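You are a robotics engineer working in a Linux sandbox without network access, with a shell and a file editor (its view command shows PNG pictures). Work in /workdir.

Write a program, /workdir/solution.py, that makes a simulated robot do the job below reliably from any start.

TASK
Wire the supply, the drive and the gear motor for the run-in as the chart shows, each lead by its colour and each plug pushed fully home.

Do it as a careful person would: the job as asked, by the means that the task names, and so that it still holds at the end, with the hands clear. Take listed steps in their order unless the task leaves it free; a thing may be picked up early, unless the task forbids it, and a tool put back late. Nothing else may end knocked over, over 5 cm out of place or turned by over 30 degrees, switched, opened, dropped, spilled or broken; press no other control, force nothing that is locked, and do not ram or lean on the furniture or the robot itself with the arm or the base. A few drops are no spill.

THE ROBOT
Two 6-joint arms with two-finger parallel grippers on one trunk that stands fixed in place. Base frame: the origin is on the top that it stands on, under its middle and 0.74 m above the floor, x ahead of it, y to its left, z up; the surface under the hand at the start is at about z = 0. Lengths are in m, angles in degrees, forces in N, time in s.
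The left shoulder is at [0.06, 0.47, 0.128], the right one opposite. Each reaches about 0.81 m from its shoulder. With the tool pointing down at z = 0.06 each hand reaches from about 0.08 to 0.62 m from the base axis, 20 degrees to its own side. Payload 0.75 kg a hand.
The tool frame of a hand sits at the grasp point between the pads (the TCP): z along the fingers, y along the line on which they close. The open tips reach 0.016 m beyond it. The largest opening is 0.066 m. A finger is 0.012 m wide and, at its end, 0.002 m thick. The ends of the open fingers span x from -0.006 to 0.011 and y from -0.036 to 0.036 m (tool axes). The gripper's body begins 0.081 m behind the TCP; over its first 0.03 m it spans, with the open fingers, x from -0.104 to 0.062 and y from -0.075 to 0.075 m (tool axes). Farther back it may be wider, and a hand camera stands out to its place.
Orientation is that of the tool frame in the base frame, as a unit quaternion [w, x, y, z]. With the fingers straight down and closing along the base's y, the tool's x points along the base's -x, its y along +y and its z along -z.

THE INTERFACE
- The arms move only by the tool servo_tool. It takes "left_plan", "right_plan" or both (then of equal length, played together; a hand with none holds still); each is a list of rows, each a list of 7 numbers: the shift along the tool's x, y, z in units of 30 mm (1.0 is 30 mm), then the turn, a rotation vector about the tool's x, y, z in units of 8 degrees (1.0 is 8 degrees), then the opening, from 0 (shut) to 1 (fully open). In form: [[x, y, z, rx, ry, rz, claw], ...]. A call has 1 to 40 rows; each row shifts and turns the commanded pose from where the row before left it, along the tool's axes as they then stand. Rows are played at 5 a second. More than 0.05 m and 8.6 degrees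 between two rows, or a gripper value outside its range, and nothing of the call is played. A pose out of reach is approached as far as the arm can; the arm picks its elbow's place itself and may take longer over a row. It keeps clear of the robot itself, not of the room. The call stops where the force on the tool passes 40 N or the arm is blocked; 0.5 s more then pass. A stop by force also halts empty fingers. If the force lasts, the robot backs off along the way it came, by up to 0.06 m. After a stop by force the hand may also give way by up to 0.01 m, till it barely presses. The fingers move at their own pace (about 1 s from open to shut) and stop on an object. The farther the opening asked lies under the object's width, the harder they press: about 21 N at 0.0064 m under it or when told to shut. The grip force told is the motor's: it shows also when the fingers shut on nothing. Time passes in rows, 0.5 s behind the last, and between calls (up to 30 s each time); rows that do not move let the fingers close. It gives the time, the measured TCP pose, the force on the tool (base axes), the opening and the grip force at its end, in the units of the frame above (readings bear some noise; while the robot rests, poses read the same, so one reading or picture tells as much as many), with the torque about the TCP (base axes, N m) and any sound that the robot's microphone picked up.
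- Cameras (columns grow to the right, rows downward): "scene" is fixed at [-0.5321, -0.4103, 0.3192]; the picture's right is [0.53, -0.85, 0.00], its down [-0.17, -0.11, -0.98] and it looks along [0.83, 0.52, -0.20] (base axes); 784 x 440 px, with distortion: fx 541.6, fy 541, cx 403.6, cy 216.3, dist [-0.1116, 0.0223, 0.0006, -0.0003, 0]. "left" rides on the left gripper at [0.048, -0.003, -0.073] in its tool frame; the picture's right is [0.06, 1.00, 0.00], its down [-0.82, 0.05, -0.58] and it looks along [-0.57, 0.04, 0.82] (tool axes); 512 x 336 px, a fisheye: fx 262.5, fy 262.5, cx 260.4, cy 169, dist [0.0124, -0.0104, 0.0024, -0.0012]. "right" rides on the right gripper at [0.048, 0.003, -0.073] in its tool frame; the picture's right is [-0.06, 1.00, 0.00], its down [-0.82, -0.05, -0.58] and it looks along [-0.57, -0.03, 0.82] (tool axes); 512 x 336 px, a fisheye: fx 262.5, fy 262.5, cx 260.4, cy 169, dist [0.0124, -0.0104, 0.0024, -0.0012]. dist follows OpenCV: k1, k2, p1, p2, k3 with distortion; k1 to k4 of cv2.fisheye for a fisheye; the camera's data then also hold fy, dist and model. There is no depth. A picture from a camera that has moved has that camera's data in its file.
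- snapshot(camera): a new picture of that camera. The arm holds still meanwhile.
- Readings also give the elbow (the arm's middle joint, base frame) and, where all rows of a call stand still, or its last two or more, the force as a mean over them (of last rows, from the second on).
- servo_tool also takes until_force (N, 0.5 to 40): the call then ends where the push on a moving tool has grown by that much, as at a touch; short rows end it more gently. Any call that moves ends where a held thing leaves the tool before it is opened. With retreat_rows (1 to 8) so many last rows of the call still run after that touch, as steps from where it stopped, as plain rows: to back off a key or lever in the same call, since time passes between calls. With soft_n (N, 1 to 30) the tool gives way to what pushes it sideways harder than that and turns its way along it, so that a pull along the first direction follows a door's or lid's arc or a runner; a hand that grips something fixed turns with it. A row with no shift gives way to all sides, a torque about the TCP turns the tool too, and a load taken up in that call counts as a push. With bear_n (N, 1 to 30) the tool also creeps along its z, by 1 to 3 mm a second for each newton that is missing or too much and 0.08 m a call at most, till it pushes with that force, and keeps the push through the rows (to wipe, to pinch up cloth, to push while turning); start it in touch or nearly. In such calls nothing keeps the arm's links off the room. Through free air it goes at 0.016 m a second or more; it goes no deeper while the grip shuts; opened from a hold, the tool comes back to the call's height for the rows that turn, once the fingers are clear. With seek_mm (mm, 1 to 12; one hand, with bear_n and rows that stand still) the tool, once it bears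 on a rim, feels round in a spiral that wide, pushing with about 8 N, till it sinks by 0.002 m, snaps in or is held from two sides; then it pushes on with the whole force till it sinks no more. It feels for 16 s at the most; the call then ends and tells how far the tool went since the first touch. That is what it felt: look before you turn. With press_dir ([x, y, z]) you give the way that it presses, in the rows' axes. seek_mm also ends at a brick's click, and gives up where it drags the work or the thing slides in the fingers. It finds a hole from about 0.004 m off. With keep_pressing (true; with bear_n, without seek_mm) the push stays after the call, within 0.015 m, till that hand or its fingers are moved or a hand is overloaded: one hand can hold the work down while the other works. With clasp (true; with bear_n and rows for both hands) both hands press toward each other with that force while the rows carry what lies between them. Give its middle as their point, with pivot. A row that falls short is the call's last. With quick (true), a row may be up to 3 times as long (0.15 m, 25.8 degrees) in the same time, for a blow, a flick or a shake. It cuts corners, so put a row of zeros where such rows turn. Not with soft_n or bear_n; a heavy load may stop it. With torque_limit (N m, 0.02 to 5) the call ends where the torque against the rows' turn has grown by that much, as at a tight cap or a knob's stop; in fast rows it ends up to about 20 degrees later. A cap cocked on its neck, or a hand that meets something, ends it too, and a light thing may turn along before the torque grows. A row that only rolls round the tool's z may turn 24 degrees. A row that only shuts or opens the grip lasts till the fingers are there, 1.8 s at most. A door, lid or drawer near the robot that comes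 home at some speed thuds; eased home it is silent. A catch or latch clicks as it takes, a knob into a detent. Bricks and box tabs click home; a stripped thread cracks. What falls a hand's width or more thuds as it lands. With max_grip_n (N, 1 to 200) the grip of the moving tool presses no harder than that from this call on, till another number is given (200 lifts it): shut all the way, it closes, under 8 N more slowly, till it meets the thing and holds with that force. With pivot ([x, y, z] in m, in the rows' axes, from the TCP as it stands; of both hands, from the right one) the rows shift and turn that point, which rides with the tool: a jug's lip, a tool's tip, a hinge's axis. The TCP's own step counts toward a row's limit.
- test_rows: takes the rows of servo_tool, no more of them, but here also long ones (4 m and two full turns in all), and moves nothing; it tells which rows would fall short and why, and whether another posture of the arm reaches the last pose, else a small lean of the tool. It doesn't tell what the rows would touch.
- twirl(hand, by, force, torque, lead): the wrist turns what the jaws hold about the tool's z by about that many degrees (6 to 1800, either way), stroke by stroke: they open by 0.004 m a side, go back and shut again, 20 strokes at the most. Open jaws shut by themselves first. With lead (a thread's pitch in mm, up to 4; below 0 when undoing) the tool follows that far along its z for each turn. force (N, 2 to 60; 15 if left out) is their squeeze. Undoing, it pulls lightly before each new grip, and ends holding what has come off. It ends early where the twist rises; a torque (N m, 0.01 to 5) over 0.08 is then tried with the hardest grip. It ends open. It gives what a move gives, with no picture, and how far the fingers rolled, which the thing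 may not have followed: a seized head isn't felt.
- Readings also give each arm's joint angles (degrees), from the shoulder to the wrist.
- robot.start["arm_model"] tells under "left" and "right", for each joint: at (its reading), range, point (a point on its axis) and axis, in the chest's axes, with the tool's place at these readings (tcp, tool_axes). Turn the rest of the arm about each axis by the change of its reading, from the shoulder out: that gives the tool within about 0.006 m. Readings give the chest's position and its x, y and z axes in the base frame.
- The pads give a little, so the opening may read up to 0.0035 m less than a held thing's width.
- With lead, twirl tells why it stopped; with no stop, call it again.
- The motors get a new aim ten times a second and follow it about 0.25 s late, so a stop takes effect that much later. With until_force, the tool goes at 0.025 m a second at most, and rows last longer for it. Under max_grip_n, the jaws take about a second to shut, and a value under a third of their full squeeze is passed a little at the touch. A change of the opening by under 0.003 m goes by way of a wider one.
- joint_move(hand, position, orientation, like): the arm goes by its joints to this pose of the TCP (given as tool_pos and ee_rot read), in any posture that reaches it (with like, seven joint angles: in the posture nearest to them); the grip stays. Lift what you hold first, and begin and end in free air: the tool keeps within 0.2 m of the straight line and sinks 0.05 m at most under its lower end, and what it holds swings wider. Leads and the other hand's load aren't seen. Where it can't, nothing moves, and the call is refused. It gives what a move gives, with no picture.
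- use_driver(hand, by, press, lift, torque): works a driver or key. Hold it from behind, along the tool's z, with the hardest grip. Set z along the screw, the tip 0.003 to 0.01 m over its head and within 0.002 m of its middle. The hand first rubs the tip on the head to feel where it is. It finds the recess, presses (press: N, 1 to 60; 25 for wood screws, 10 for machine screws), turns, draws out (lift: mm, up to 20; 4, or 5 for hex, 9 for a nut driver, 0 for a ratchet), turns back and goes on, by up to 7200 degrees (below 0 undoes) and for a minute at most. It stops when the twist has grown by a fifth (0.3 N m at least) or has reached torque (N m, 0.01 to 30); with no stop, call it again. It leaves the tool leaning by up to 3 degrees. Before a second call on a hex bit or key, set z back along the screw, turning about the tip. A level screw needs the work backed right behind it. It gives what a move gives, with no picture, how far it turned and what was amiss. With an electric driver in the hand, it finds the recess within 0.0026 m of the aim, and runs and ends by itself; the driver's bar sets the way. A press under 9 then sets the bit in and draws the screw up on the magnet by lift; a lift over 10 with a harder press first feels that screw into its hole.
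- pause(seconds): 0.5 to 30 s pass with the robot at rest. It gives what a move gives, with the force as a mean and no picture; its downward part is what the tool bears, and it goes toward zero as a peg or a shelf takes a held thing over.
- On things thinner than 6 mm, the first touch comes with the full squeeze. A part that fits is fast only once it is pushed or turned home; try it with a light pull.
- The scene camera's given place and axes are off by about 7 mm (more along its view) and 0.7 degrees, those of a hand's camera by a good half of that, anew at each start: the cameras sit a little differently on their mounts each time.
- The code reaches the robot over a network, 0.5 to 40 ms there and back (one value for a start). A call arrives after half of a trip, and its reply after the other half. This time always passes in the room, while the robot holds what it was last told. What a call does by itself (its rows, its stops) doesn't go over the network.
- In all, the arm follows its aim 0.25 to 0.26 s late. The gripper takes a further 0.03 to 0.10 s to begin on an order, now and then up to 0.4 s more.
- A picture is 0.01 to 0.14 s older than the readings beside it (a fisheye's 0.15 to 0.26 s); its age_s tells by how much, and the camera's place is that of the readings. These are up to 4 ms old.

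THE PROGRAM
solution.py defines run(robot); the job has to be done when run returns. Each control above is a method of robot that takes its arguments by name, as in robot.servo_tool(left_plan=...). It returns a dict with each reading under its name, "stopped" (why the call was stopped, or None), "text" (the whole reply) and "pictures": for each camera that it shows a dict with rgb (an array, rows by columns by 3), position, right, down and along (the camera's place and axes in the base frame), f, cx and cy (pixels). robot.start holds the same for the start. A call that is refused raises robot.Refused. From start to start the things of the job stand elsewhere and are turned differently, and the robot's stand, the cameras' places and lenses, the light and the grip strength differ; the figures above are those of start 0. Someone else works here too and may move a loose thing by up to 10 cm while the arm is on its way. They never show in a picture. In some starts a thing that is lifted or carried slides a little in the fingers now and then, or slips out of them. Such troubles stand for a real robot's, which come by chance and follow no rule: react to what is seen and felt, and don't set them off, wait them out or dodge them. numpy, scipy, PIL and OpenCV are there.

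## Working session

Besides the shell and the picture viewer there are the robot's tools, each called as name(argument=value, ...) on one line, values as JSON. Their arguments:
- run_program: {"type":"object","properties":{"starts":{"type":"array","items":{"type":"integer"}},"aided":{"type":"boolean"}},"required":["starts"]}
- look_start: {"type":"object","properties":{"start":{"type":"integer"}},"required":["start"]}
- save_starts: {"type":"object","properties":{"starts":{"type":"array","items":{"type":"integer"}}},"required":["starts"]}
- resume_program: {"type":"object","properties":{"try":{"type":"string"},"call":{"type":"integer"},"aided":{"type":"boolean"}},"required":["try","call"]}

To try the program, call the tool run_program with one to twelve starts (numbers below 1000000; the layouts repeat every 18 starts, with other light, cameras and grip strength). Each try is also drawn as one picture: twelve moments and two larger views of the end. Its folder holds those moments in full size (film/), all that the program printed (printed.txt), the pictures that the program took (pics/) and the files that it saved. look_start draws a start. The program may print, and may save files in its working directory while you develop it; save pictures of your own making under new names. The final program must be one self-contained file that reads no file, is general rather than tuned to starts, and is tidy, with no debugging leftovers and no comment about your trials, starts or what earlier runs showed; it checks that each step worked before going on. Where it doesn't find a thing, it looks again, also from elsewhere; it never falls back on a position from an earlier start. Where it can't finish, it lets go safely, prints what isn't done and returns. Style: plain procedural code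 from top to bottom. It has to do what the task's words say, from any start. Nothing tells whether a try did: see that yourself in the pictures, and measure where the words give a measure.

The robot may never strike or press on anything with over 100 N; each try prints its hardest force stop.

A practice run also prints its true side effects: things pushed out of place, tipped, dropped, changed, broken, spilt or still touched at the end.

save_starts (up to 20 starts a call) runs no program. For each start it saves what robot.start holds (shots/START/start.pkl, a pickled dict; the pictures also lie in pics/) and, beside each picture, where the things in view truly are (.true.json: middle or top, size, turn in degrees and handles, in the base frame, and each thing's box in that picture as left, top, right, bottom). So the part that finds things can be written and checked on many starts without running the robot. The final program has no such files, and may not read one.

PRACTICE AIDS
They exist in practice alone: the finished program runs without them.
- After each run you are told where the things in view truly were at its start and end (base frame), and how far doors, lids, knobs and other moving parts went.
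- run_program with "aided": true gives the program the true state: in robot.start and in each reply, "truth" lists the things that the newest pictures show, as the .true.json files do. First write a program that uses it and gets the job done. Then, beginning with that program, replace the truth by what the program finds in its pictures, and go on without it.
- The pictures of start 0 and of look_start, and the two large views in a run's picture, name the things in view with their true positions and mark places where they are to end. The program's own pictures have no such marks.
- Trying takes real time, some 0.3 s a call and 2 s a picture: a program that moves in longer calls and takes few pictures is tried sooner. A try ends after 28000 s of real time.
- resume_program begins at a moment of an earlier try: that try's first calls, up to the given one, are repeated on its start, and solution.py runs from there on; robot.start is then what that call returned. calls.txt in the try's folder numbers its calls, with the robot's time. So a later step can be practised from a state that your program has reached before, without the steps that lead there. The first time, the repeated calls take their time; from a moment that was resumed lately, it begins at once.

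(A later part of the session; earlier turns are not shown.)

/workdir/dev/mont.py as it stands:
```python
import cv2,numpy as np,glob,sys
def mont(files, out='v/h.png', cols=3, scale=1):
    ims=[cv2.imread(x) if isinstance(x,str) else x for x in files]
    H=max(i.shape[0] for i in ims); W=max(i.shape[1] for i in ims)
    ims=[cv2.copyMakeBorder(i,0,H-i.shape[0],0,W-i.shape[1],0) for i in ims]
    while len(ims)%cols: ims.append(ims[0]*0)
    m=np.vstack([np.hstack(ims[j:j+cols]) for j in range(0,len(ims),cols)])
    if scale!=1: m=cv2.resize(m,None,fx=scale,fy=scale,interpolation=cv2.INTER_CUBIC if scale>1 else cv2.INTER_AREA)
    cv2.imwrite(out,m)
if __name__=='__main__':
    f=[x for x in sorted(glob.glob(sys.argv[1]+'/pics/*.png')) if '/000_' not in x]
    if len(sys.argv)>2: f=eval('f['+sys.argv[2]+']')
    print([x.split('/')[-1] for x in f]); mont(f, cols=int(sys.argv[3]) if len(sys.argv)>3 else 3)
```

```bash
cd /workdir; cat src/c_move.py src/h_find.py
```

```text
# ---------------------------------------------------------------- moving the arms

ROLL_BACK = 1.6


def take_reading(job, reply):
    """Keep the time and each arm's grip, force and joint angles, sharpened by the finer reading of the tool's place."""
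    job["time"] = reply["time"]
    for hand in HANDS:
        q = np.delete(np.array(reply[hand + "_joint angles"], float), 2)
        slope = jacobian(hand, q)[:3]
        miss = reply[hand + "_tool_pos"] - forward(hand, q)[0]
        job[hand]["q"] = q + slope.T @ np.linalg.solve(slope @ slope.T + 0.003 ** 2 * np.eye(3), miss)
        job[hand]["opening"] = reply[hand + "_opening"]
        job[hand]["force"] = np.array(reply.get(hand + "_mean force", reply[hand + "_wrist_force"]), float)


def footing(hand, bench, errors):
    """The pose that takes places worked out from an arm's joints into the bench frame."""
    tilt = turn([errors[15], errors[16], 0.0])
    return compose(invert(bench_pose(bench)), (shoulder(hand) - tilt @ shoulder(hand) + errors[12:15], tilt))


def tool(job, hand, q=None):
    """The true pose of the tool in the bench frame."""
    arm = job[hand]
    return compose(arm["footing"], forward(hand, (arm["q"] if q is None else q) + arm["errors"][:6]))


def joints_for(job, hand, pose):
    """The joint readings at which the tool truly has this pose, or None where the arm cannot."""
    q = inverse(hand, compose(invert(job[hand]["footing"]), pose))
    if q is None:
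        return None
    q = q - job[hand]["errors"][:6]
    return q if np.all(q > JOINT_LOW) and np.all(q < JOINT_HIGH) else None


def friction_band(hand, q):
    """How far each joint's command leads it at rest under its load, and how much more it takes to move it."""
    out = np.hypot(*(arm_chain(hand, q)[1] - shoulder(hand))[:2])
    sag = np.array([0.0, 0.25 - 3.2 * out, -0.45, -0.1, 0.0, 0.0])
    return sag, np.array([0.11, 0.3 + 1.7 * out, 0.32, 0.04, 0.04, 0.04])


def send(job, hand, aims, opening=None, rest=1):
    """Play commanded joint angles as rows and wait; True if the arm was not stopped."""
    arm = job[hand]
    arm["claw"] = arm["claw"] if opening is None else float(np.clip(opening / FULL_OPENING, 0, 1))
    rows, last = [], forward(hand, arm["aim"])
    for aim in aims:
        goal = forward(hand, aim)
        spin = turn_of(last[1].T @ goal[1])
        parts = int(max(np.linalg.norm(goal[0] - last[0]) / 0.045, np.linalg.norm(spin) / 8.2)) + 1
        for part in range(parts):
            axes = last[1] @ turn(spin * part / parts)
            rows.append([*(axes.T @ (goal[0] - last[0]) / parts / 0.03), *(spin / parts / 8), arm["claw"]])
        last, arm["aim"] = goal, aim
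    rows += [[0.0] * 6 + [arm["claw"]]] * rest
    for first in range(0, len(rows), 40):
        reply = job["robot"].servo_tool(**{hand + "_plan": np.array(rows[first:first + 40]).tolist()})
        take_reading(job, reply)
        job["heard"] += " " + str(reply.get("heard", ""))
        if reply["stopped"] or any("out of reach" in key for key in reply):
            arm["aim"], arm["stopped"] = arm["q"].copy(), reply["stopped"]
            arm["unsure"] = not (reply["stopped"] and "now the measured one" in reply["stopped"])
            return False
    return True


def follow(job, hand, path, opening=None, rest=1, learn=0.7):
    """Lead the joints through these angles, each command ahead by the joint's friction, and learn that friction.

    The motors' aims follow a command only once it is some way off, so the wrist rolls a little before the last one.
    """
    arm = job[hand]
    aims, last, way = [], arm["q"], np.zeros(6, int)
    for q in path:
        way = np.where(abs(q - last) > 0.02, np.sign(q - last), way).astype(int)
        sag, friction = friction_band(hand, q)
        aims.append(q + sag + way * friction + arm["lag"][0] + way * arm["lag"][1])
        last = q
    free = send(job, hand, aims[:-1] + [aims[-1] + [0, 0, 0, 0, 0, ROLL_BACK], aims[-1]], opening, rest)
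    if free:
        miss = learn * np.clip(last - arm["q"], -0.6, 0.6)
        arm["lag"] += [miss * np.r_[0.7 * abs(way[:3]), 1, 1, 0.5], miss * np.r_[0.3 * way[:3], 0, 0, 0]]
        arm["lag"] = np.clip(arm["lag"], [[-1.2], [-0.08]], [[1.2], [0.3]])
    return free


def wound_heading(job, hand, q):
    """The tool's heading, counted on beyond half a turn as the wrist rolls."""
    rough = SIDE[hand] * (q[5] - q[0]) - job["bench"][2]
    return rough + wrap(tool_angles(tool(job, hand, q)[1])[0] - rough)


def joint_path(start, goal):
    return list(np.linspace(start, goal, int(abs(goal - start).max() / 3) + 2)[1:])


def straight_path(job, hand, start, goal, step=0.02):
    """Joint angles along the straight line between two sets of joint angles, or None where it leaves the reach."""
    ends = []
    for q in (start, goal):
        place, axes = tool(job, hand, q)
        ends.append(np.r_[place, wound_heading(job, hand, q), tool_angles(axes)[1:]])
    change = ends[1] - ends[0]
    count = int(max(np.linalg.norm(change[:3]) / step, np.linalg.norm(change[3:]) / 7.0)) + 1
    path = []
    for k in range(1, count):
        between = ends[0] + change * k / count
        path.append(joints_for(job, hand, (between[:3], tool_axes(*between[3:]))))
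    return None if any(q is None for q in path) else path + [goal]


def nudge_for(job, hand, pose, point):
    """The joint step that brings a point of the tool to its place in this pose; the angles count for less."""
    arm = job[hand]
    now = tool(job, hand)
    to_bench = arm["footing"][1]
    slope = jacobian(hand, arm["q"] + arm["errors"][:6])
    spin = to_bench @ slope[3:]
    shift = to_bench @ slope[:3] + np.cross(np.radians(spin.T), now[1] @ point).T
    miss = np.r_[(apply(pose, point) - apply(now, point)) / 0.0003, turn_of(pose[1] @ now[1].T) / 0.6]
    slope = np.vstack([shift / 0.0003, spin / 0.6])
    return np.linalg.solve(slope.T @ slope + 0.05 * np.eye(6), slope.T @ miss)


# ---------------------------------------------------------------- finding the leads

MAP_CELL = 0.002
MAP_GRID = np.stack(np.meshgrid(np.arange(-0.34, 0.008, MAP_CELL), np.arange(-0.5, 0.5, MAP_CELL), 0.0, indexing="ij"),
                    axis=-1)[:, :, 0]
ARC_HEIGHT = 0.03

# After this many setbacks a lead's plugs may go in in any order, and with poorer grips.
PATIENCE = 5

# Points on a plug's body and on the cable just behind it, in the plug's frame.
BODY_POINTS = np.linspace([-0.005, -0.004, 0], [-0.025, 0.004, 0], 5)
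TAIL_POINTS = np.linspace([-0.033, 0, 0], [-0.044, 0, 0], 5)

# Poses for looking down on the bench: a cost, the x at which the camera looks, then x, y, z, heading and pitch.
SURVEY_POSES = ((0, -0.09, -0.11, 0.21, 0.19, 0, 0), (0, -0.09, -0.11, 0.06, 0.19, 0, 0),
                (0, -0.18, -0.14, 0.25, 0.2, 0, -20), (0, -0.18, -0.13, 0.1, 0.2, 0, -20),
                (1.5, -0.1, -0.05, 0.2, 0.16, 0, -20), (1.5, -0.1, -0.05, 0.06, 0.16, 0, -20),
                (1.5, -0.06, -0.08, 0.33, 0.17, 0, 0), (3, -0.12, -0.12, 0.1, 0.14, -50, 0),
                (3, -0.12, -0.12, 0.2, 0.14, 40, 0), (3, -0.26, -0.2, 0.2, 0.2, 0, -25))


def on_map(layer, points):
    return sample(layer, (points[..., 1::-1] - MAP_GRID[0, 0, 1::-1]) / MAP_CELL)


def in_sight(job, view, camera, points):
    """Which points near the bench the view shows from above, with nothing in the way."""
    seen = apply(invert(camera), points)
    pixels, sight = project(view, seen), camera[0] - points
    shown = inside(view, pixels, 2) & (unit(seen)[..., 2] > 0.3) & (unit(sight)[..., 2] > 0.5)
    shown[shown] = sample(view["open"], pixels[shown]) > 2
    for rise in (0.0, 0.018, 0.036, 0.046, 0.07, 0.095, 0.14):
        between = points[shown] + sight[shown] * np.minimum(rise / sight[shown][:, 2:], 1)
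        by_robot = robot_distance(apply(bench_pose(job["bench"]), between))
        shown[shown] = np.minimum(device_distance(job, between), by_robot) > 0.002
    return shown


def overhead(view, camera, shown, height):
    """The view as from straight above at this height: how much each shown cell of the map has each lead's colour."""
    colours = np.zeros(MAP_GRID.shape)
    colours[shown] = sample(view["image"], project(view, apply(invert(camera), MAP_GRID[shown] + [0, 0, height])))
    layers = {colour: lead_likeness(colours, colour) * shown for colour in COLOURS}
    value = colours.max(axis=-1)
    dark_line = ramp(value / (ndimage.grey_closing(value, 6) + 1), 0.8, 0.64) * ndimage.minimum_filter(shown, 5)
    coloured = ndimage.maximum_filter(np.max([layers[colour] for colour in COLOURS if colour != "black"], axis=0), 4)
    layers["black"] = np.maximum(layers["black"], dark_line) * (1 - ramp(coloured, 0.1, 0.5))
    return layers


def lying(place, heading, height):
    return np.r_[place[:2], height], rot_z(heading)


def plug_at(middle, heading, height=LYING_HEIGHT):
    """The pose of a level plug that has the middle of its body over this place."""
    return lying(middle[:2] + rot_z(heading)[:2, 0] * BODY_LENGTH / 2, heading, height)


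def heading_of(pose):
    return np.degrees(np.arctan2(pose[1][1, 0], pose[1][0, 0]))


def middle_of(plug):
    return apply(plug, [-BODY_LENGTH / 2, 0, 0])


def roll_of(pose):
    return np.degrees(np.arctan2(pose[1][2, 1], pose[1][2, 2]))


def on_edge(plug, roll):
    """A plug at the same place on the bench, rolled by this angle."""
    height = LYING_HEIGHT * abs(rot_x(roll)[1, 1:]).sum()
    return np.r_[plug[0][:2], height], rot_z(heading_of(plug)) @ rot_x(roll)


def on_its_side(plug):
    return abs(roll_of(plug)) > 30


def shows_roll(view, camera, plug):
    """Whether a view is from near and above a plug, so that it tells a broad face from a narrow one."""
    sight = apply(invert(on_edge(plug, 0)), camera[0])
    return (np.linalg.norm(sight) < 0.19 and abs(sight[1]) < 0.45 * sight[2]
            and inside(view, project(view, apply(invert(camera), plug[0])), 25))


def shell_match(view, camera, plug):
    """How well the bare metal ahead of the green plug agrees with an oblong shell at this pose."""
    corners = list(itertools.product((0, PIN_LENGTH["green"]), *[(half, -half) for half in BOX_SHELL]))
    pixels = np.round(8 * project(view, apply(compose(invert(camera), plug), corners))).astype(np.int32)
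    mask = cv2.fillPoly(np.zeros(view["open"].shape, np.uint8), [cv2.convexHull(pixels)], 1, shift=3)
    warmth = view["image"][..., 0] / (view["image"][..., 2] + 1)
    bare = 1 - ndimage.maximum_filter(np.maximum(likeness(view["image"], "green"), ramp(warmth, 1.2, 1.4)), 3)
    around = warmth[(cv2.dilate(mask, np.ones((25, 25))) > 0) & (bare > 0.9)]
    return np.sum((ramp(warmth - np.median(around), 0.04, 0.14) - 0.5) * bare * mask) if len(around) else 0.0


def fit_lying(view, camera, colour, plug):
    """The pose of a plug on the bench and how well it fits.  The square green one may lie on an edge or on its side."""
    flat, share = fit_plug(view, colour, camera, on_edge(plug, 0), [0.005, 0.005, 0.0003, 0.1, 0.5, 8], (8, 4, 3))
    fits = [(on_edge(flat, 0), share)]
    if colour != "green" or np.linalg.norm(camera[0] - plug[0]) > 0.19:
        return fits[0]
    for roll in (0, -25, 25, 45):
        start = moved(on_edge(flat, roll), (camera[0] - flat[0]) * [1, 1, 0] * 0.00006 * abs(roll) / camera[0][2])
        pose, share = fit_plug(view, colour, camera, start, [0.004, 0.004, 0.001, 10, 5, 8], (8, 5, 3, 3))
        roll = wrap(4 * roll_of(pose)) / 4
        fits.append((on_edge(pose, roll * (abs(roll) > 12)), share - 0.05))
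    pose, share = max(fits, key=lambda fit: fit[1])
    other = rolled(pose, -np.copysign(90, roll_of(pose)))
    if (shows_roll(view, camera, pose)
            and shell_match(view, camera, other) > max(40, 0.92 * shell_match(view, camera, pose))):
        return other, share
    return pose, share


def plugs_in(view, camera, colour, layers):
    """The plugs of a colour in a view, as thick patches with a cable leaving them, each with how well it fits.

    That cable may be hidden under another lead.
    """
    cover = ndimage.maximum_filter(np.max([layers[other] for other in COLOURS if other != colour], axis=0), 4)
    layer = np.maximum(layers[colour], 0.52 * ramp(cover, 0.1, 0.5))
    mask = cv2.morphologyEx((layers[colour] > 0.5).astype(np.uint8), cv2.MORPH_CLOSE, np.ones((3, 3)))
    thickness = ndimage.gaussian_filter(cv2.distanceTransform(mask, cv2.DIST_L2, 5), 1.0) * MAP_CELL
    thickness[ndimage.maximum_filter(thickness, 21) > 0.016] = 0
    headings, plugs = np.arange(0, 360, 5), []
    ways = np.array([rot_z(heading)[:, 0] for heading in headings])
    for _ in range(5):
        peak, thick = MAP_GRID.reshape(-1, 3)[thickness.argmax()], thickness.max()
        if thick < 0.0052:
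            break
        middle = MAP_GRID[(np.linalg.norm(MAP_GRID - peak, axis=-1) < 0.022) & (thickness > 0.65 * thick)].mean(axis=0)
        thickness[np.minimum(*np.linalg.norm([MAP_GRID - middle, MAP_GRID - peak], axis=-1)) < 0.02] = 0
        tails = on_map(layer, middle - ways[:, None] * np.linspace(0.02, 0.034, 8)[:, None]).mean(axis=1)
        tails = ndimage.gaussian_filter1d(tails, 1.0, mode="wrap")
        peaks = tails == ndimage.maximum_filter1d(tails, 9, mode="wrap")
        best = np.flatnonzero(peaks & (tails > max(0.25, 0.6 * tails.max())))
        starts = [plug_at(middle, headings[k]) for k in best[np.argsort(-tails[best])][:3]]
        starts += [moved(plug, -0.008 * plug[1][:, 0]) for plug in starts
                   if on_map(cover, apply(plug, TAIL_POINTS[:2])).mean() > 0.5]
        for start in starts:
            plug, share = fit_lying(view, camera, colour, start)
            plugs.append((plug, share * ramp(on_map(layer, apply(plug, TAIL_POINTS)).mean(), 0.2, 0.6)))
    return distinct([(plug, share) for plug, share in plugs if share > 0.5])


def distinct(plugs):
    """Of the plugs that share a place, the one that fits best; the best come first."""
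    kept = []
    for plug, share in sorted(plugs, key=lambda fit: -fit[1]):
        if all(np.linalg.norm(middle_of(plug) - middle_of(other)) > 0.035 for other, _ in kept):
            kept.append((plug, share))
    return kept


def notice(job, view):
    """Bring the map of the cables and the list of the lying plugs up to date with a view.

    A wired lead hangs in the air, at no certain height, so it is drawn wide.
    """
    camera = camera_of(job, view)
    shown = in_sight(job, view, camera, MAP_GRID + [0, 0, ARC_HEIGHT])
    layers = overhead(view, camera, shown, ARC_HEIGHT)
    for colour in wired(job):
        arc = layers[colour] * (abs(beyond_arc(job, colour, MAP_GRID)) < 0.06)
        job["map"][colour][shown] = ndimage.maximum_filter(ramp(arc, 0.4, 0.8), 7)[shown]
    shown = in_sight(job, view, camera, MAP_GRID + [0, 0, LYING_HEIGHT])
    cables, layers = (overhead(view, camera, shown, height) for height in (CABLE_RADIUS, LYING_HEIGHT))
    for colour in (colour for colour in COLOURS if open_sockets(job, colour)):
        job["map"][colour][shown] = cables[colour][shown]
        still = [(plug, share * (1 - 0.3 * on_map(1.0 * shown, apply(plug, BODY_POINTS)).min()))
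                 for plug, share in job["lying"][colour]
                 if on_map(shown * (1 - layers[colour]), apply(plug, BODY_POINTS)).mean() < 0.5]
        found = [(plug if shows_roll(view, camera, plug) else as_before(job, colour, plug), share)
                 for plug, share in plugs_in(view, camera, colour, layers)]
        job["lying"][colour] = distinct(found + still)


def as_before(job, colour, plug):
    """A plug with the roll that it had when last seen at this place."""
    for other, _ in job["lying"][colour]:
        if np.linalg.norm((middle_of(other) - middle_of(plug))[:2]) < 0.008:
            return on_edge(plug, roll_of(other))
    return plug


def open_sockets(job, colour):
    return [name for name in job["chart"][colour] if name not in job["plugged"]]


def filled_sockets(job, colour):
    return [name for name in job["chart"][colour] if name in job["plugged"]]


def forget(job, colour):
    job["map"][colour], job["lying"][colour] = np.zeros(MAP_GRID.shape[:2]), []


def cable_spots(job, colour):
    """Poses on straight, bare stretches of a cable, each with how clear it lies."""
    layers = job["map"]
    crowd = np.max([layers[each] for each in COLOURS], axis=0)
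    offsets = np.stack(np.meshgrid(*[np.arange(-7, 8) * MAP_CELL] * 2, indexing="ij"), axis=-1)
    scores = []
    for heading in range(0, 180, 10):
        along, across = np.moveaxis(abs(offsets @ rot_z(heading)[:2, :2]), -1, 0)
        line = ramp(along, 0.012, 0.01) * ramp(across, 0.002, 0.0)
        flanks = ramp(along, 0.009, 0.007) * ramp(abs(across - 0.009), 0.003, 0.002)
        scores.append(cv2.filter2D(layers[colour], -1, line / line.sum())
                      - 1.5 * cv2.filter2D(crowd, -1, flanks / flanks.sum()))
    score, headings, spots = np.max(scores, axis=0), 10 * np.argmax(scores, axis=0), []
    score[MAP_GRID[..., 0] < -0.32] = 0
    for plug in free_plugs(job, colour):
        score[np.linalg.norm(MAP_GRID - middle_of(plug), axis=-1) < 0.034] = 0
    while score.max() > 0.35:
        cell = np.unravel_index(np.argmax(score), score.shape)
        spots.append((lying(MAP_GRID[cell], headings[cell], CABLE_RADIUS), score[cell]))
        score[max(cell[0] - 4, 0):cell[0] + 5, max(cell[1] - 4, 0):cell[1] + 5] = 0
    return spots


def free_plugs(job, colour):
    return [plug for plug, _ in job["lying"][colour][:len(open_sockets(job, colour))]]


def socket_for(job, colour, plug):
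    """The left end of a lead goes to its left socket, so that the cable makes no loop."""
    names = sorted(open_sockets(job, colour), key=lambda name: SOCKETS[name][1])
    others = [middle_of(other) for other in free_plugs(job, colour) if other is not plug]
    outward = middle_of(plug) - others[0] if others else plug[1][:, 0]
    return names[-1 if outward[1] > 0 else 0]


def inner_first(job, colour):
    """Whether a plug that waited before this lead's inner socket would lie out of reach."""
    inner = min(job["chart"][colour], key=lambda name: abs(SOCKETS[name][1]))
    return remoteness(job, socket_place(inner) - [0.11, 0, 0]) > 2


def next_socket(job, colour):
    names = sorted(open_sockets(job, colour), key=lambda name: abs(SOCKETS[name][1]))
    return names[0 if inner_first(job, colour) else -1]


def next_plugs(job, colour):
    """The plugs of a lead that may go in now: that for the next socket, or both if it keeps failing."""
    return [plug for plug in free_plugs(job, colour)
            if socket_for(job, colour, plug) == next_socket(job, colour) or job["setbacks"][colour] >= PATIENCE]


def survey(job, colour):
    """Look down on the bench from one place after another, the likeliest first, until a lead's free plugs are found."""
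    near = expected_place(job, colour)
    places = [(cost + abs(middle - near[0]) / 0.06 + abs(own_side(job, hand) * y - near[1]) / 0.1
               + 0.5 * (hand != job["working"]), hand, x, y, z, heading, pitch)
              for hand in HANDS for cost, middle, x, y, z, heading, pitch in SURVEY_POSES]
    for tried, (_, hand, x, y, z, heading, pitch) in enumerate(sorted(places)[:5 + 3 * job["setbacks"][colour]]):
        if len(free_plugs(job, colour)) == len(open_sockets(job, colour)) or (tried > 1 and next_plugs(job, colour)):
            return
        work_with(job, hand)
        side = own_side(job, hand)
        goal = nearest_posture(job, hand, (x, side * y, z), side * heading, pitch, FULL_OPENING, 0.02)
        if go(job, hand, goal, FULL_OPENING):
            notice(job, look(job, hand))
            note("survey", hand, x, y, pitch, [(middle_of(plug)[:2].round(3).tolist(), round(heading_of(plug)), round(roll_of(plug)), round(float(share), 2)) for plug, share in job["lying"][colour]])


def expected_place(job, colour):
    return job["expected"].get(colour, before_socket(next_socket(job, colour)))


def hidden_plug(job, colour):
    """Where a plug that was not made out most likely lies: where its lead is thickest, near the place expected."""
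    score = ndimage.gaussian_filter(job["map"][colour], 2.5)
    score -= np.linalg.norm(MAP_GRID - expected_place(job, colour), axis=-1)
    known = [middle_of(plug) for plug in free_plugs(job, colour)]
    for place in known + [socket_place(name) * [1, 1, 0] for name in job["plugged"]]:
        score[np.linalg.norm(MAP_GRID - place, axis=-1) < 0.05] = -np.inf
    place = MAP_GRID.reshape(-1, 3)[score.argmax()]
    ways = [place - spot[0] for spot, _ in cable_spots(job, colour)]
    way = min(ways, key=lambda way: abs(np.linalg.norm(way) - 0.05), default=place)
    return plug_at(place, np.degrees(np.arctan2(way[1], way[0])))


def crowding(job, colour, points):
    """How much of these places the other leads cover."""
    return np.max([on_map(job["map"][other], points) for other in COLOURS if other != colour], axis=0).mean()


def before_socket(name):
    return socket_place(name) - [0.06, 0, 0]


def beyond_arc(job, colour, place):
    """How far a place lies outside the half ellipse in which a lead hangs once it is wired; inside, below 0."""
    ends, place = [SOCKETS[name][1] for name in job["chart"][colour]], np.asarray(place)
    radius, half = CABLE_LENGTH / np.pi, abs(ends[0] - ends[1]) / 2
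    out = np.minimum(place[..., 0] + BODY_LENGTH + RELIEF_LENGTH, 0) / np.sqrt(2 * radius ** 2 - half ** 2)
    return (np.hypot(out, (place[..., 1] - np.mean(ends)) / half) - 1) * radius


def home_pose(name):
    return socket_place(name), np.eye(3)


def other_ends(job, colour, plug):
    """The pose of the lead's other plug, in its socket or on the bench, as a list that is empty if it is not known."""
    return ([home_pose(name) for name in filled_sockets(job, colour)]
            + [other for other in free_plugs(job, colour) if np.linalg.norm(middle_of(other) - middle_of(plug)) > 0.03])


def curl_cost(colour, ends, plug):
    """A cost for slack behind the square plug: a slack cable curls, and turns that plug on its side."""
    back = [-BODY_LENGTH - RELIEF_LENGTH, 0, 0]
    slack = [CABLE_LENGTH - np.linalg.norm(apply(plug, back) - apply(end, back)) - end[0][2] / 2 for end in ends]
    return max(max(slack, default=0.0) - 0.021, 0.0) / 0.012 if colour == "green" else 0.0


def wired(job):
    return [colour for colour in COLOURS if not open_sockets(job, colour)]


def under_arcs(job, colours, place):
    """How much (0 to 1) the arc of one of these leads hangs in the way of fingers at a place."""
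    return max([ramp(abs(beyond_arc(job, colour, place)), 0.04, 0.018) for colour in colours], default=0.0)


def under_cables(job, colour, place):
    """The same for the arcs of all wired leads and for the cable that stands out from another lead's first plug."""
    first = [name for other in COLOURS if other not in [colour] + wired(job) for name in filled_sockets(job, other)]
    in_line = max([ramp(abs(place[1] - SOCKETS[name][1]), 0.035, 0.018) for name in first], default=0.0)
    return max(under_arcs(job, wired(job), place), in_line * ramp(place[0], -0.15, -0.12))


def across_arcs(job, place, goal):
    """Whether the arc of a wired lead hangs between two places."""
    return any(beyond_arc(job, colour, place) * beyond_arc(job, colour, goal) < 0 for colour in wired(job))
```

```bash
cd /workdir; python3 - <<'E'
import re
for run,key in (('046_start48','left black -'),('046_start49','right black 0 V'),('046_start49','left black -'),('046_start51','left black -'),('046_start59','left black -')):
    L=open('runs/%s/notes.txt'%run).read().split('\n')
    i=[k for k,l in enumerate(L) if 'GRIP '+key in l]
    for a in i:
        b=next((k for k in range(a+1,len(L)) if '== LEAD' in L[k] or 'home?' in L[k]),len(L))
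        if b-a<12: continue
        print('-----',run); print('\n'.join(l[:150] for l in L[a:min(b,a+32)])); break
E
```

```text
----- 046_start48
[303] GRIP left black - body [-0.098  0.01 ] -102 s/p/r 0 19 0 open 0.031 cost 2.4
[307] close fit 0.85 [ 0.1 -0.6  0. ] -0.6
[310] shut 0.0 0.0146 [-0.4 -0.8  0.4]
checkpoint 312
[314]    held 0.71 [ 11.2   0.1 -17.6] [-0. 20. -0.]
[314]    held 0.8 [ 10.2   0.1 -17.4] [ 0.  24.8  0. ]
[314]    held 0.86 [  8.5   0.1 -15.1] [ 0. 28.  0.]
[314]    tip [-27.3   0.    0.9] off [ 0.   0.1 -0.1]
[320]    push 1 [ 1.5  0.  -0.2] [-2.2  9.9  0. ] [0. 0. 0.]
[321]    push 5 [ 5.  -0.3  0.5] [ 0.  -1.6 -5.9] [0. 0. 0.]
[322]    push 8 [ 5.9 -0.2  0.4] [-3.3  7.6  0.3] [ 0.   0.2 -0.4]
[323]    push 12 [ 7.  -0.   0.2] [-5.7  8.   0.8] [ 0.   0.4 -0.7]
[324]    push 15 [ 7.4 -0.1 -0. ] [-6.8  9.1 -0.2] [ 0.   0.5 -0.7]
[325]    push 19 [ 7.9 -0.1 -0. ] [-7.3  5.5 -1. ] [ 0.   0.6 -0.7]
[326]    push 22 [ 9.  -0.1 -0.1] [-6.4 -2.5  0. ] [ 0.   0.7 -0.6]
[327]    push 26 [10.3 -0.1 -0.6] [-11.   10.8   1.3] [ 0.   0.9 -0.5]
[328]    push 29 [10.4 -0.  -0.8] [-11.9   7.3  -5.6] [ 0.  1. -0.]
[329]    push 33 [10.6 -0.  -0.7] [-14.8   3.2   4. ] [0.  1.1 0.5]
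[330]    push 36 [11.   0.2 -1. ] [-16.5  10.8   0.9] [0.  1.2 1. ]
[331]    push 40 [11.3  0.2 -1. ] [-16.6   9.7   0.1] [0.  1.1 1.7]
[332]    held 0.71 [ 11.1   0.1 -16.9] [ 0. 20.  0.]
[332]    held 0.7 [ 10.6   0.  -17.2] [-0.1 21.8 -0.1]
[332]    held 0.72 [  8.4  -0.1 -12.3] [-0.3 24.4 -0.1]
[332]    held 0.63 [12.6 -0.2 -4. ] [-0.6 -8.8 -0.2]
[332]    held 0.0 [ 12.1   0.1 -12. ] [-0. -2. -0.]
[332]    tip [10.9  0.1 -0.7] off [0.1 0.1 0.1]
[334]    held 0.71 [ 10.6  -0.1 -16.8] [-1.3 20.3 -0.4]
[334]    held 0.67 [ 10.3  -0.1 -16.6] [-1.3 21.2 -0.4]
[334]    held 0.78 [  8.5  -0.1 -14.5] [-1.2 25.7 -0.5]
[334]    held 0.78 [  7.7  -0.1 -13.5] [-1.2 27.3 -0.7]
[334]    held 0.82 [  9.   -0.1 -15.2] [-1.2 25.1 -0.2]
[334]    tip [-28.4  -1.9   1.1] off [ 0.2  0.2 -0.1]
----- 046_start49
[178] GRIP right black 0 V body [-0.055  0.169] 94 s/p/r 0 19 -11 open 0.031 cost 4.0
[182] close fit 0.95 [0.1 0.3 0. ] -0.0
[185] shut 0.0 0.0145 [0.5 0.6 0.7]
[186] pull [-0.055  0.17 ] to [-0.13   0.199  0.115] 40 end [-0.028  -0.1849] -> [-0.0806 -0.0616] -57
checkpoint 188
[190]    held 0.88 [  9.8  -0.2 -18.1] [-0.4 19.1 -0.1]
[190]    tip [-26.8  -0.6   1.5] off [-0.3 -0.1 -0.9]
[197]    push 2 [1.4 0.3 0.6] [-2.  -7.3  2.6] [0. 0. 0.]
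[198]    push 5 [1.5 0.2 0.5] [ -3.8 -12.3   0.4] [0. 0. 0.]
[199]    push 9 [ 1.9  0.5 -0. ] [ -5.7 -16.2   1.8] [0. 0. 0.]
[200]    push 12 [ 6.1  0.6 -0.1] [-4.  -7.7  3.2] [0. 0. 0.]
[201]    push 16 [7.  0.3 0.3] [-2.8  7.9 -4.9] [ 0.  -0.4 -0.1]
[202]    push 19 [7.2 0.1 0.6] [-3.8  1.9 -5.8] [ 0.  -0.9 -0.5]
[203]    push 23 [7.9 0.2 0.3] [-7.6 -7.7  2.4] [ 0.  -1.1 -0.9]
[204]    push 26 [8.2 0.1 0.4] [ -8.9 -10.5   0.6] [ 0.  -1.3 -1.2]
[205]    push 30 [ 8.3  0.5 -0.8] [-9.3 -6.8  4.9] [ 0.  -1.3 -1.5]
[206]    push 33 [ 8.3  0.4 -0.8] [-10.8  -6.5   0.2] [ 0.  -1.6 -0.9]
[207]    push 37 [ 8.3  0.3 -0.7] [-12.2  -5.2   1.9] [ 0.  -1.8 -0.3]
[208]    held 0.85 [  9.2  -0.1 -17.6] [-0.3 19.  -0.1]
[208]    tip [ 7.8  0.2 -1.3] off [-0.6  0.1  0.1]
[210]    held 0.82 [  9.   -0.  -17.8] [-0.1 19.1 -0. ]
[210]    held 0.81 [  8.9  -0.1 -17.8] [-0.3 19.8 -0.1]
[210]    held 0.82 [  9.   -0.  -18.1] [-0.1 19.6 -0.1]
[210]    held 0.81 [  8.9  -0.  -18. ] [-0.1 19.8 -0. ]
[210]    held 0.79 [  9.2  -0.  -18.3] [-0.1 19.1 -0.1]
[210]    tip [-27.4  -1.8  -1.3] off [-0.3 -0.2 -0.1]
[217]    push 2 [0.6 0.3 0.3] [-2.7 -7.5  2.7] [0. 0. 0.]
[218]    push 6 [0.8 0.4 0.4] [ -3.7 -14.3   1.2] [0. 0. 0.]
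[219]    push 9 [2.8 0.3 0.6] [-5.  -7.   3.9] [0. 0. 0.]
[220]    push 13 [3.2 0.1 0.6] [-1.2 10.7 -5.3] [ 0.  -0.3 -0.5]
[221]    push 16 [6.1 0.1 0.4] [-3.8 -2.7  3. ] [ 0.  -0.6 -1.1]
[222]    push 20 [6.6 0.1 0.5] [-6.3 -4.3  4.1] [ 0.  -0.7 -1.3]
----- 046_start49
[288] GRIP left black - body [-0.077  0.02 ] -63 s/p/r 0 19 0 open 0.031 cost 1.6
[292] close fit 0.89 [ 0.3 -0.6  0. ] 0.1
[295] shut 0.0 0.0145 [-0.2 -0.6  0.2]
checkpoint 297
[299]    held 0.86 [ 11.1   0.4 -15.9] [ 0.5 18.9  0.2]
[299]    tip [-29.7   0.5   1.9] off [ 1.3  0.2 -0.7]
[306]    push 2 [-0.1 -0.2 -0.3] [-3.2 10.1  0.6] [0. 0. 0.]
[307]    push 5 [-0.  -0.4 -0.3] [-5.8 12.6  1.8] [0. 0. 0.]
[308]    push 9 [-0.  -0.5 -0.3] [-8.4 14.2  2.2] [0. 0. 0.]
[309]    push 12 [ 0.1 -0.7 -0.5] [-9.3 11.9  3.9] [0. 0. 0.]
[310]    push 16 [ 0.2 -0.8 -0.4] [-11.4  12.    3.3] [0. 0. 0.]
[311]    held 0.51 [ 10.4   0.3 -14.5] [ 0.8 18.8  0.3]
[311]    held 0.54 [ 10.7   0.1 -13.7] [ 0.5 16.6  0.1]
[311]    held 0.51 [ 10.3   0.2 -14.5] [ 0.5 17.6  0.2]
[311]    held 0.18 [ 16.6   3.5 -12.5] [ 10.2 -34.9   0.7]
[311]    held 0.57 [ 10.7   0.2 -13.5] [ 0.6 15.7  0.1]
[311]    tip [ 0.3 -0.8 -0.2] off [0.1 0.1 0.3]
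[313]    held 0.84 [ 10.2   0.3 -14.5] [ 0.9 18.8  0.3]
[313]    held 0.82 [ 10.2   0.4 -14.5] [ 1.  19.   0.3]
[313]    held 0.84 [ 10.2   0.4 -14.5] [ 1.1 19.2  0.3]
[313]    held 0.86 [ 10.1   0.4 -14.4] [ 1.1 19.4  0.4]
[313]    tip [-28.5  -1.1   1.6] off [ 0.2  0.  -0.1]
[319]    push 1 [0.6 0.4 0.4] [-0.8  4.5  1.7] [0. 0. 0.]
[320]    push 5 [2.  0.3 0.2] [-3.2 10.6  1.3] [0. 0. 0.]
[321]    push 8 [3.  0.3 0.3] [-4.9  8.7  2.7] [0. 0. 0.]
[322]    push 12 [5.8 0.5 0.3] [-5.6 10.3  1.6] [ 0.  -0.1 -0.3]
[323]    push 15 [6.5 0.4 0.2] [-8.  11.6  3.3] [ 0.  -0.3 -0.5]
[324]    push 19 [6.9 0.4 0.1] [-7.5  5.8  3.1] [ 0.  -0.4 -0.6]
[325]    push 22 [7.6 0.3 0.1] [-10.9  10.5   3.1] [ 0.  -0.5 -0.7]
[326]    push 26 [ 8.1  0.3 -0.1] [-11.6  14.3   3.1] [ 0.  -0.5 -0.7]
[327]    push 29 [ 8.2  0.4 -0.4] [-13.5   9.3   4.3] [ 0.  -0.5 -0.6]
[328]    push 33 [ 8.4  0.3 -0.7] [-15.7  15.2   2.9] [ 0.  -0.5 -0.4]
----- 046_start51
[137] GRIP left black - body [-0.05   0.025] -67 s/p/r 0 19 11 open 0.024 cost 4.2
[141] close fit 0.77 [ 0.5 -0.3  0. ] 0.3
[144] shut 0.0 0.0139 [-1.  -1.6  2.3]
checkpoint 146
[148]    held 0.76 [ 12.6  -0.3 -20.8] [-1.4 19.4 -0.5]
[148]    held 0.74 [ 12.5  -0.3 -20.8] [-1.3 20.4 -0.5]
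[148]    held 0.75 [ 12.   -0.3 -20.2] [-1.1 21.5 -0.4]
[148]    held 0.75 [ 12.1  -0.3 -20.4] [-1.2 21.3 -0.6]
[148]    held 0.75 [ 12.   -0.3 -20.1] [-1.1 21.3 -0.2]
[148]    tip [-25.6  -1.    0.5] off [ 1.   0.5 -0.9]
[154]    push 1 [ 0.3 -0.2  0.4] [-0.9  2.2  1.2] [0. 0. 0.]
[155]    push 5 [ 1.4 -0.4  0.2] [-3.   2.8  2.1] [0. 0. 0.]
[156]    push 8 [ 3.  -0.8  0.3] [-4.3  0.9  2.5] [0. 0. 0.]
[157]    push 12 [ 5.2 -0.6  0.3] [-4.4  8.8 -0.8] [ 0.   0.5 -0.3]
[158]    push 15 [ 6.3 -0.6  0.3] [-4.3 -4.6 -4.1] [ 0.   0.8 -0.4]
[159]    push 19 [ 7.1 -0.6  0.3] [-7.1  7.  -0.1] [ 0.   1.  -0.5]
[160]    push 22 [ 7.4 -0.9  0.3] [-8.4  1.9  3.2] [ 0.   1.3 -0.7]
[161]    push 26 [ 7.7 -0.9  0.3] [-11.3   6.8   1.2] [ 0.   2.  -0.7]
[162]    push 29 [ 8.1 -0.7 -1.1] [-11.5   6.6  -0.1] [ 0.   2.4 -0.9]
[163]    push 33 [ 8.1 -0.9 -1. ] [-14.3   2.4   1.7] [0.  2.6 0. ]
[164]    push 36 [ 8.4 -0.9 -1. ] [-14.9   0.8   2.9] [0.  3.  0.8]
[165]    held 0.54 [ 12.6  -0.2 -20.2] [-0.4 19.2 -0.1]
[165]    held 0.6 [ 13.5   0.  -18.8] [-0.6 12.5 -0.3]
[165]    held 0.64 [ 12.7  -0.  -16.6] [-0.3 12.9 -0.2]
[165]    held 0.12 [-27.8   7.3 -20.5] [145.   52.5 135.2]
[165]    held 0.62 [ 12.9  -0.1 -17. ] [-0.5 12.4 -0.4]
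[165]    tip [ 9.1  0.2 -1.1] off [ 0.1 -0.2 -0.3]
[167]    held 0.75 [ 12.3  -0.1 -19.8] [-0.4 19.1 -0.1]
[167]    held 0.75 [ 12.4  -0.1 -19.8] [-0.5 18.1 -0.2]
[167]    held 0.76 [ 12.4  -0.1 -19.7] [-0.5 18.2 -0.2]
[167]    held 0.74 [ 12.1  -0.1 -19.5] [-0.4 19.  -0.1]
[167]    held 0.76 [ 12.6  -0.1 -20. ] [-0.5 17.8 -0.2]
----- 046_start59
[292] GRIP left black - body [-0.093  0.017] -58 s/p/r 0 19 5 open 0.031 cost 1.7
[296] close fit 0.82 [-0.3 -0.1  0. ] 0.2
[299] shut 0.0 0.0138 [ 0.1 -0.5 -0.3]
checkpoint 301
[303]    held 0.63 [ 12.2   0.1 -17.9] [-2.1 19.7 -0.7]
[303]    held 0.75 [ 11.4   0.2 -18.1] [-1.1 25.4 -0.4]
[303]    held 0.82 [  9.6  -0.  -15.8] [-0.9 28.4 -0.3]
[303]    held 0.79 [  9.1  -0.  -15.2] [-0.8 29.2 -0.4]
[303]    held 0.82 [ 10.   -0.  -16.3] [-1.1 27.7 -0.2]
[303]    tip [-26.8   0.2  -2.3] off [ 0.3 -0.   0. ]
[310]    push 2 [ 2.3  0.1 -1. ] [-1.   8.3 -0.6] [0. 0. 0.]
[311]    push 5 [ 3.3 -0.2  0.9] [-1.3  3.2 -4.1] [0. 0. 0.]
[312]    push 9 [ 5.8 -0.2 -0.5] [-3.3  8.6 -0.6] [ 0.   0.2 -0.7]
[313]    push 12 [ 6.2 -0.2 -0.3] [-3.4 -3.4 -5.8] [ 0.   0.4 -0.3]
[314]    push 16 [ 6.5 -0.1 -0.3] [-4.3 -6.2 -5.8] [ 0.   0.6 -0.1]
[315]    push 19 [ 9.   0.1 -0.6] [-5.8  6.4 -2.2] [0.  0.7 0.1]
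[316]    push 23 [ 9.7  0.  -0.7] [-6.7  2.5 -5. ] [0.  0.6 0.5]
[317]    push 26 [ 9.6 -0.1 -0.6] [-9.2  9.4 -8.6] [0.  0.6 1. ]
[318]    push 30 [ 9.8 -0.1 -0.5] [-10.    7.   -8.4] [0.  0.6 1.5]
[319]    push 33 [10.3 -0.1 -0.7] [-14.4   9.1   0. ] [0.  0.6 1.8]
[320]    push 37 [10.7 -0.1 -0.5] [-12.8  -4.1  -7.7] [0.  0.7 2.3]
[321]    push 40 [11.1  0.  -0.7] [-15.4   9.6   1.3] [0.  0.9 2.7]
[322]    held 0.61 [ 11.4   0.2 -17.7] [-0.6 25.4 -0.2]
[322]    held 0.58 [ 11.6   0.2 -17.6] [-0.6 24.6 -0.2]
[322]    held 0.56 [  9.8   0.  -14.9] [-0.3 26.9 -0.1]
[322]    held 0.51 [  9.3   0.1 -13.8] [-0.1 27.5  0.2]
[322]    held 0.56 [ 10.7  -0.  -15.3] [-0.7 24.9 -0.3]
[322]    tip [11.1  0.1 -0.3] off [ 0.2  0.  -0. ]
[324]    held 0.7 [ 11.    0.2 -17.8] [-0.6 25.7 -0.2]
[324]    held 0.75 [ 10.7   0.2 -17.6] [-0.5 27.1 -0.2]
[324]    held 0.8 [  9.3   0.1 -15.8] [-0.2 29.3 -0. ]
[324]    held 0.78 [  8.7   0.1 -15.1] [-0.1 30.3  0.1]
```

```bash
cd /workdir; cat /tmp/c6.py; cat dev/lib.py; cat dev/build.sh; cat dev/hook.py 2>/dev/null | head -80
```

```text
import sys,re; sys.path.insert(0,'/workdir/dev')
from lib import *
for run in sys.argv[1:]:
    job,V,C=load(run); N={}; sock=None
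    for l in open('runs/'+run+'/notes.txt'):
        m=re.search(r'GRIP (\w+) (\w+) (.*) body',l)
        if m: sock=m[3]
        m=re.match(r'\[(\d+)\]    push (.*)',l)
        if m: N[int(m[1])]=(sock,[float(x) for x in re.findall(r'-?\d+\.?\d*',m[2])])
    prev=None
    for c in C:
        if c[2]!='servo_tool' or c[1] not in N: continue
        hand='left' if 'left_plan' in c[3] else 'right'; r=c[4]; take_reading(job,r)
        t=tool(job,hand)
        if c[1]-1 not in N: first=t
        if r.get('heard')=='snap':
            t,p=prev; R=job[hand]['footing'][1]; J=jacobian(hand,job[hand]['q']); J=np.vstack([R@J[:3],R@J[3:]]); g=J@(J[0]/JOINT_STIFFNESS); g/=g[0]; lead=(p[0]-p[1])/1000
            print(run[4:],hand[0],N[c[1]][0].ljust(14),'lead %2.0f'%(lead*1000),'turned',turn_of(t[1]@first[1].T).round(1),'model',(-g[3:]*lead).round(1),'yz ff',(g[1:3]*lead*1000).round(1),'lean',p[-2:])
        prev=t,N[c[1]][1]
import sys,pickle,time,glob,json
sys.path.insert(0,'/workdir/dev')
from mont import mont
exec(''.join(open(f).read() for f in sorted(glob.glob('/workdir/src/*.py'))))
note=print
np.set_printoptions(precision=3,suppress=True,linewidth=200)
def load(run):
    L=pickle.load(open(f'/workdir/runs/{run}/log.pkl','rb'))
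    V=[]
    for e in L:
        if e[0]=='view':
            v=e[2]; v['image']=v['rgb'].astype(np.float32); v['job']=e[3]; v['truth']=e[4]; V.append(v)
    job=L[-1][2] if L[-1][0]=='end' else None
    return job,V,[e for e in L if e[0]=='call']
def crop(v,c,w,h=None,size=500,gain=1.0):
    h=h or w; S=size/(2*w); o=np.array(c,float)-[w,h]
    im=cv2.warpAffine(np.clip(v['rgb'][...,::-1]*float(gain),0,255).astype(np.uint8),np.array([[S,0,-o[0]*S],[0,S,-o[1]*S]]),(size,int(size*h/w)),flags=cv2.INTER_CUBIC)
    def dots(P,col,r=1):
        for p in np.atleast_2d(P): cv2.circle(im,tuple(np.round((p-o)*S).astype(int).tolist()),r,col,-1)
    return im,dots
def label(im,t): cv2.putText(im,str(t),(5,20),0,0.6,(0,255,255),2); return im
def recal(job,V):
    """redo the start-up calibration on logged views"""
    job['bench']=job['rough bench'].copy(); job['views']=[]
    for h in HANDS: job[h]['errors']=np.zeros(18); job[h]['fingers']=None
    assume_bench(job,job['rough bench'])
    for h in HANDS:
        vs=[]
        for v in V:
            if v['hand']!=h: continue
            known=sum(len(w['discs']) for w in vs)>=6
            v['open']=finger_distance(job,v); v['discs']=disc_edges(v,camera_of(job,v),16 if known else 45); vs.append(v); job['views'].append(v)
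            if 2<len(vs)<9: job[h]['fingers']=finger_edges(job,vs)
            if len(vs)<9: calibrate(job)
        for v in vs: v['open']=finger_distance(job,v); v['discs']=disc_edges(v,camera_of(job,v),6)
        calibrate(job)
def wobbled(job,v,s=0.3):
    if not v['discs']: return np.zeros(6)
    return least_squares(lambda w: disc_misses(v,camera_of(job,dict(v,q=v['q']+w)),v['discs'])/0.4+job[v['hand']]['errors'][17]/0.4,np.zeros(6),np.zeros(6),np.full(6,s))
def aims(job0,C,hand):
    """commanded joint angles after each call, from a known command"""
    pose=forward(hand,job0[hand]['aim']); out=[]; job={h:{} for h in HANDS}
    for c in C:
        if c[2]=='servo_tool' and hand+'_plan' in c[3]:
            for r in c[3][hand+'_plan']: pose=compose(pose,(np.array(r[:3])*0.03,turn(np.array(r[3:6])*8)))
            take_reading(job,c[4]); out.append((c[1],inverse(hand,pose),job[hand]['q'].copy(),c[4]))
    return out
TOT={'red':0.054,'black':0.054,'orange':0.050,'green':0.053}
def draw_map(job,spots=False,S=1.5):
    im=np.full(MAP_GRID.shape[:2]+(3,),235.)
    BG={'red':(0,0,220),'black':(0,0,0),'orange':(0,140,255),'green':(0,160,0)}
    for c in COLOURS: a=job['map'][c][...,None]; im=im*(1-a)+a*BG[c]
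    im=cv2.resize(im[::-1,::-1].astype(np.uint8),None,fx=S,fy=S); H,W=im.shape[:2]
    P=lambda p:(int(W-1-(p[1]-MAP_GRID[0,0,1])/MAP_CELL*S),int(H-1-(p[0]-MAP_GRID[0,0,0])/MAP_CELL*S))
    for b in BOXES: cv2.rectangle(im,P(b[0]),P(b[1]),(150,150,150))
    for c in COLOURS:
        for p,s in job['lying'][c]: cv2.arrowedLine(im,P(middle_of(p)),P(apply(p,[0.02,0,0])),(255,0,255),1,tipLength=0.3); cv2.putText(im,'%s%d'%(c[0],s*100),P(apply(p,[0.02,0,0])),0,0.4,(255,0,0))
        if spots:
            for p,s in cable_spots(job,c): cv2.line(im,P(apply(p,[0,.005,0])),P(apply(p,[0,-.005,0])),(255,200,0))
    return im

def show_held(pose):
    pose = compose((np.zeros(3), tool_axes(0)), pose)
    return (pose[0] * 1000).round(1), Rotation.from_matrix(pose[1]).as_euler('ZYX', degrees=True).round(1)
def show_grip(g):
    return g['hand'], g['colour'], g['socket'], 'cable' if g['cable'] else 'body', g['spot'][0][:2].round(3), round(heading_of(g['spot'])), 's/p/r', g['swing'], g['pitch'], g['roll'], 'open %.3f cost %.1f' % (g['opening'], g['cost'])
def at_truth(job,v,t,half=0.035,size=360,gain=1.2):
    p=apply(invert(camera_of(job,v)),apply(invert(bench_pose(job['bench'])),t['centre']))
    return crop(v,project(v,p),half/np.linalg.norm(p)*v['f'],size=size,gain=gain)
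#!/bin/bash
# usage: build.sh [experiment.py ...]   (dev build with logging hook)
cd /workdir; cat src/*.py "$@" dev/hook.py > solution.py; python3 -c "import ast;ast.parse(open('solution.py').read())" && wc -l solution.py


# ---- dev only
import pickle, time, traceback
np.set_printoptions(precision=4, suppress=True, linewidth=200)
LOG = []
LAST = {}
CAP = 600
class Proxy:
    def __init__(s, robot):
        s.r = robot; s.start = robot.start; s.Refused = robot.Refused; s.n = 0
    def __getattr__(s, name):
        f = getattr(s.r, name)
        def call(**kw):
            s.n += 1
            if s.n > CAP: raise RuntimeError('dev cap on calls')
            r = f(**kw)
            if r.get('truth'): LAST['truth'] = r['truth']
            if 'time' in r: LAST['time'] = r['time']
            if name != 'snapshot':
                LAST['reply'] = r
                if name != 'test_rows': LAST['moved'] = s.n
                LOG.append(('call', s.n, name, kw, {k: v for k, v in r.items() if k not in ('pictures', 'truth')}))
                odd = [k for k in r if 'reach' in k or 'sound' in k or 'hear' in k or 'leant' in k]
                if r.get('stopped') or odd: say('   !! call', s.n + LAST.get('n0', 0), r.get('stopped'), [(k, r[k]) for k in odd])
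            LAST['n'] = s.n
            return r
        return call
_look = look
import copy
NOTES = []
def say(*a): NOTES.append(' '.join(str(x) for x in a))
def note(*a): say('[%s]' % (LAST.get('n', 0) + LAST.get('n0', 0)), *a)
def show_held(pose):
    pose = compose((np.zeros(3), tool_axes(0)), pose)
    return (pose[0] * 1000).round(1), Rotation.from_matrix(pose[1]).as_euler('ZYX', degrees=True).round(1)
def show_grip(g):
    return g['hand'], g['colour'], g['socket'], 'cable' if g['cable'] else 'body', g['spot'][0][:2].round(3), round(heading_of(g['spot'])), 's/p/r', g['swing'], g['pitch'], g['roll'], 'open %.3f cost %.1f' % (g['opening'], g['cost'])
def state(job, full=False):
    st = {k: copy.deepcopy(v) for k, v in job.items() if k not in ('robot', 'views', 'map', *HANDS)}
    st['views'] = []
    if full: st['map'] = {c: m.astype(np.float32) for c, m in job['map'].items()}
    for h in HANDS: st[h] = {k: (bool(v) if k == 'fingers' else copy.deepcopy(v)) for k, v in job[h].items()}
    return st
def look(job, hand):
    LAST['truth'] = None
    v = _look(job, hand)
    v['n'] = LAST['n']
    LOG.append(('view', LAST['n'], v, state(job), LAST['truth']))
    LAST['job'] = job
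    return v
def checkpoint(job, **extra):
    st = state(job, True); st.update(extra)
    n = LAST.get('moved', 0) + LAST.get('n0', 0)
    pickle.dump(st, open('check%d.pkl' % n, 'wb')); say('checkpoint', n)
def restore(robot, run, n):
    job = pickle.load(open('/workdir/runs/%s/check%d.pkl' % (run, n), 'rb')); job['robot'] = robot; job.setdefault('last roll', 0); job.setdefault('doubted', False); LAST['n0'] = n
    take_reading(job, robot.start)
    return job
def dump():
    open('notes.txt', 'w').write('\n'.join(NOTES) + '\n')
    out = [(e[0], e[1], {k: x for k, x in e[2].items() if k not in ('image', 'open')}, *e[3:]) if e[0] == 'view' else e for e in LOG]
    if 'job' in LAST: out.append(('end', LAST['n'], state(LAST['job'])))
    pickle.dump(out, open('log.pkl', 'wb'))
_run = run
def run(robot):
    t = time.process_time()
    try:
        _run(Proxy(robot))
    except Exception:
        print(traceback.format_exc()[-1500:])
    finally:
        dump(); print('cpu %.0f s, robot time %s, calls %s' % (time.process_time() - t, LAST.get('time'), LAST.get('n')))
```

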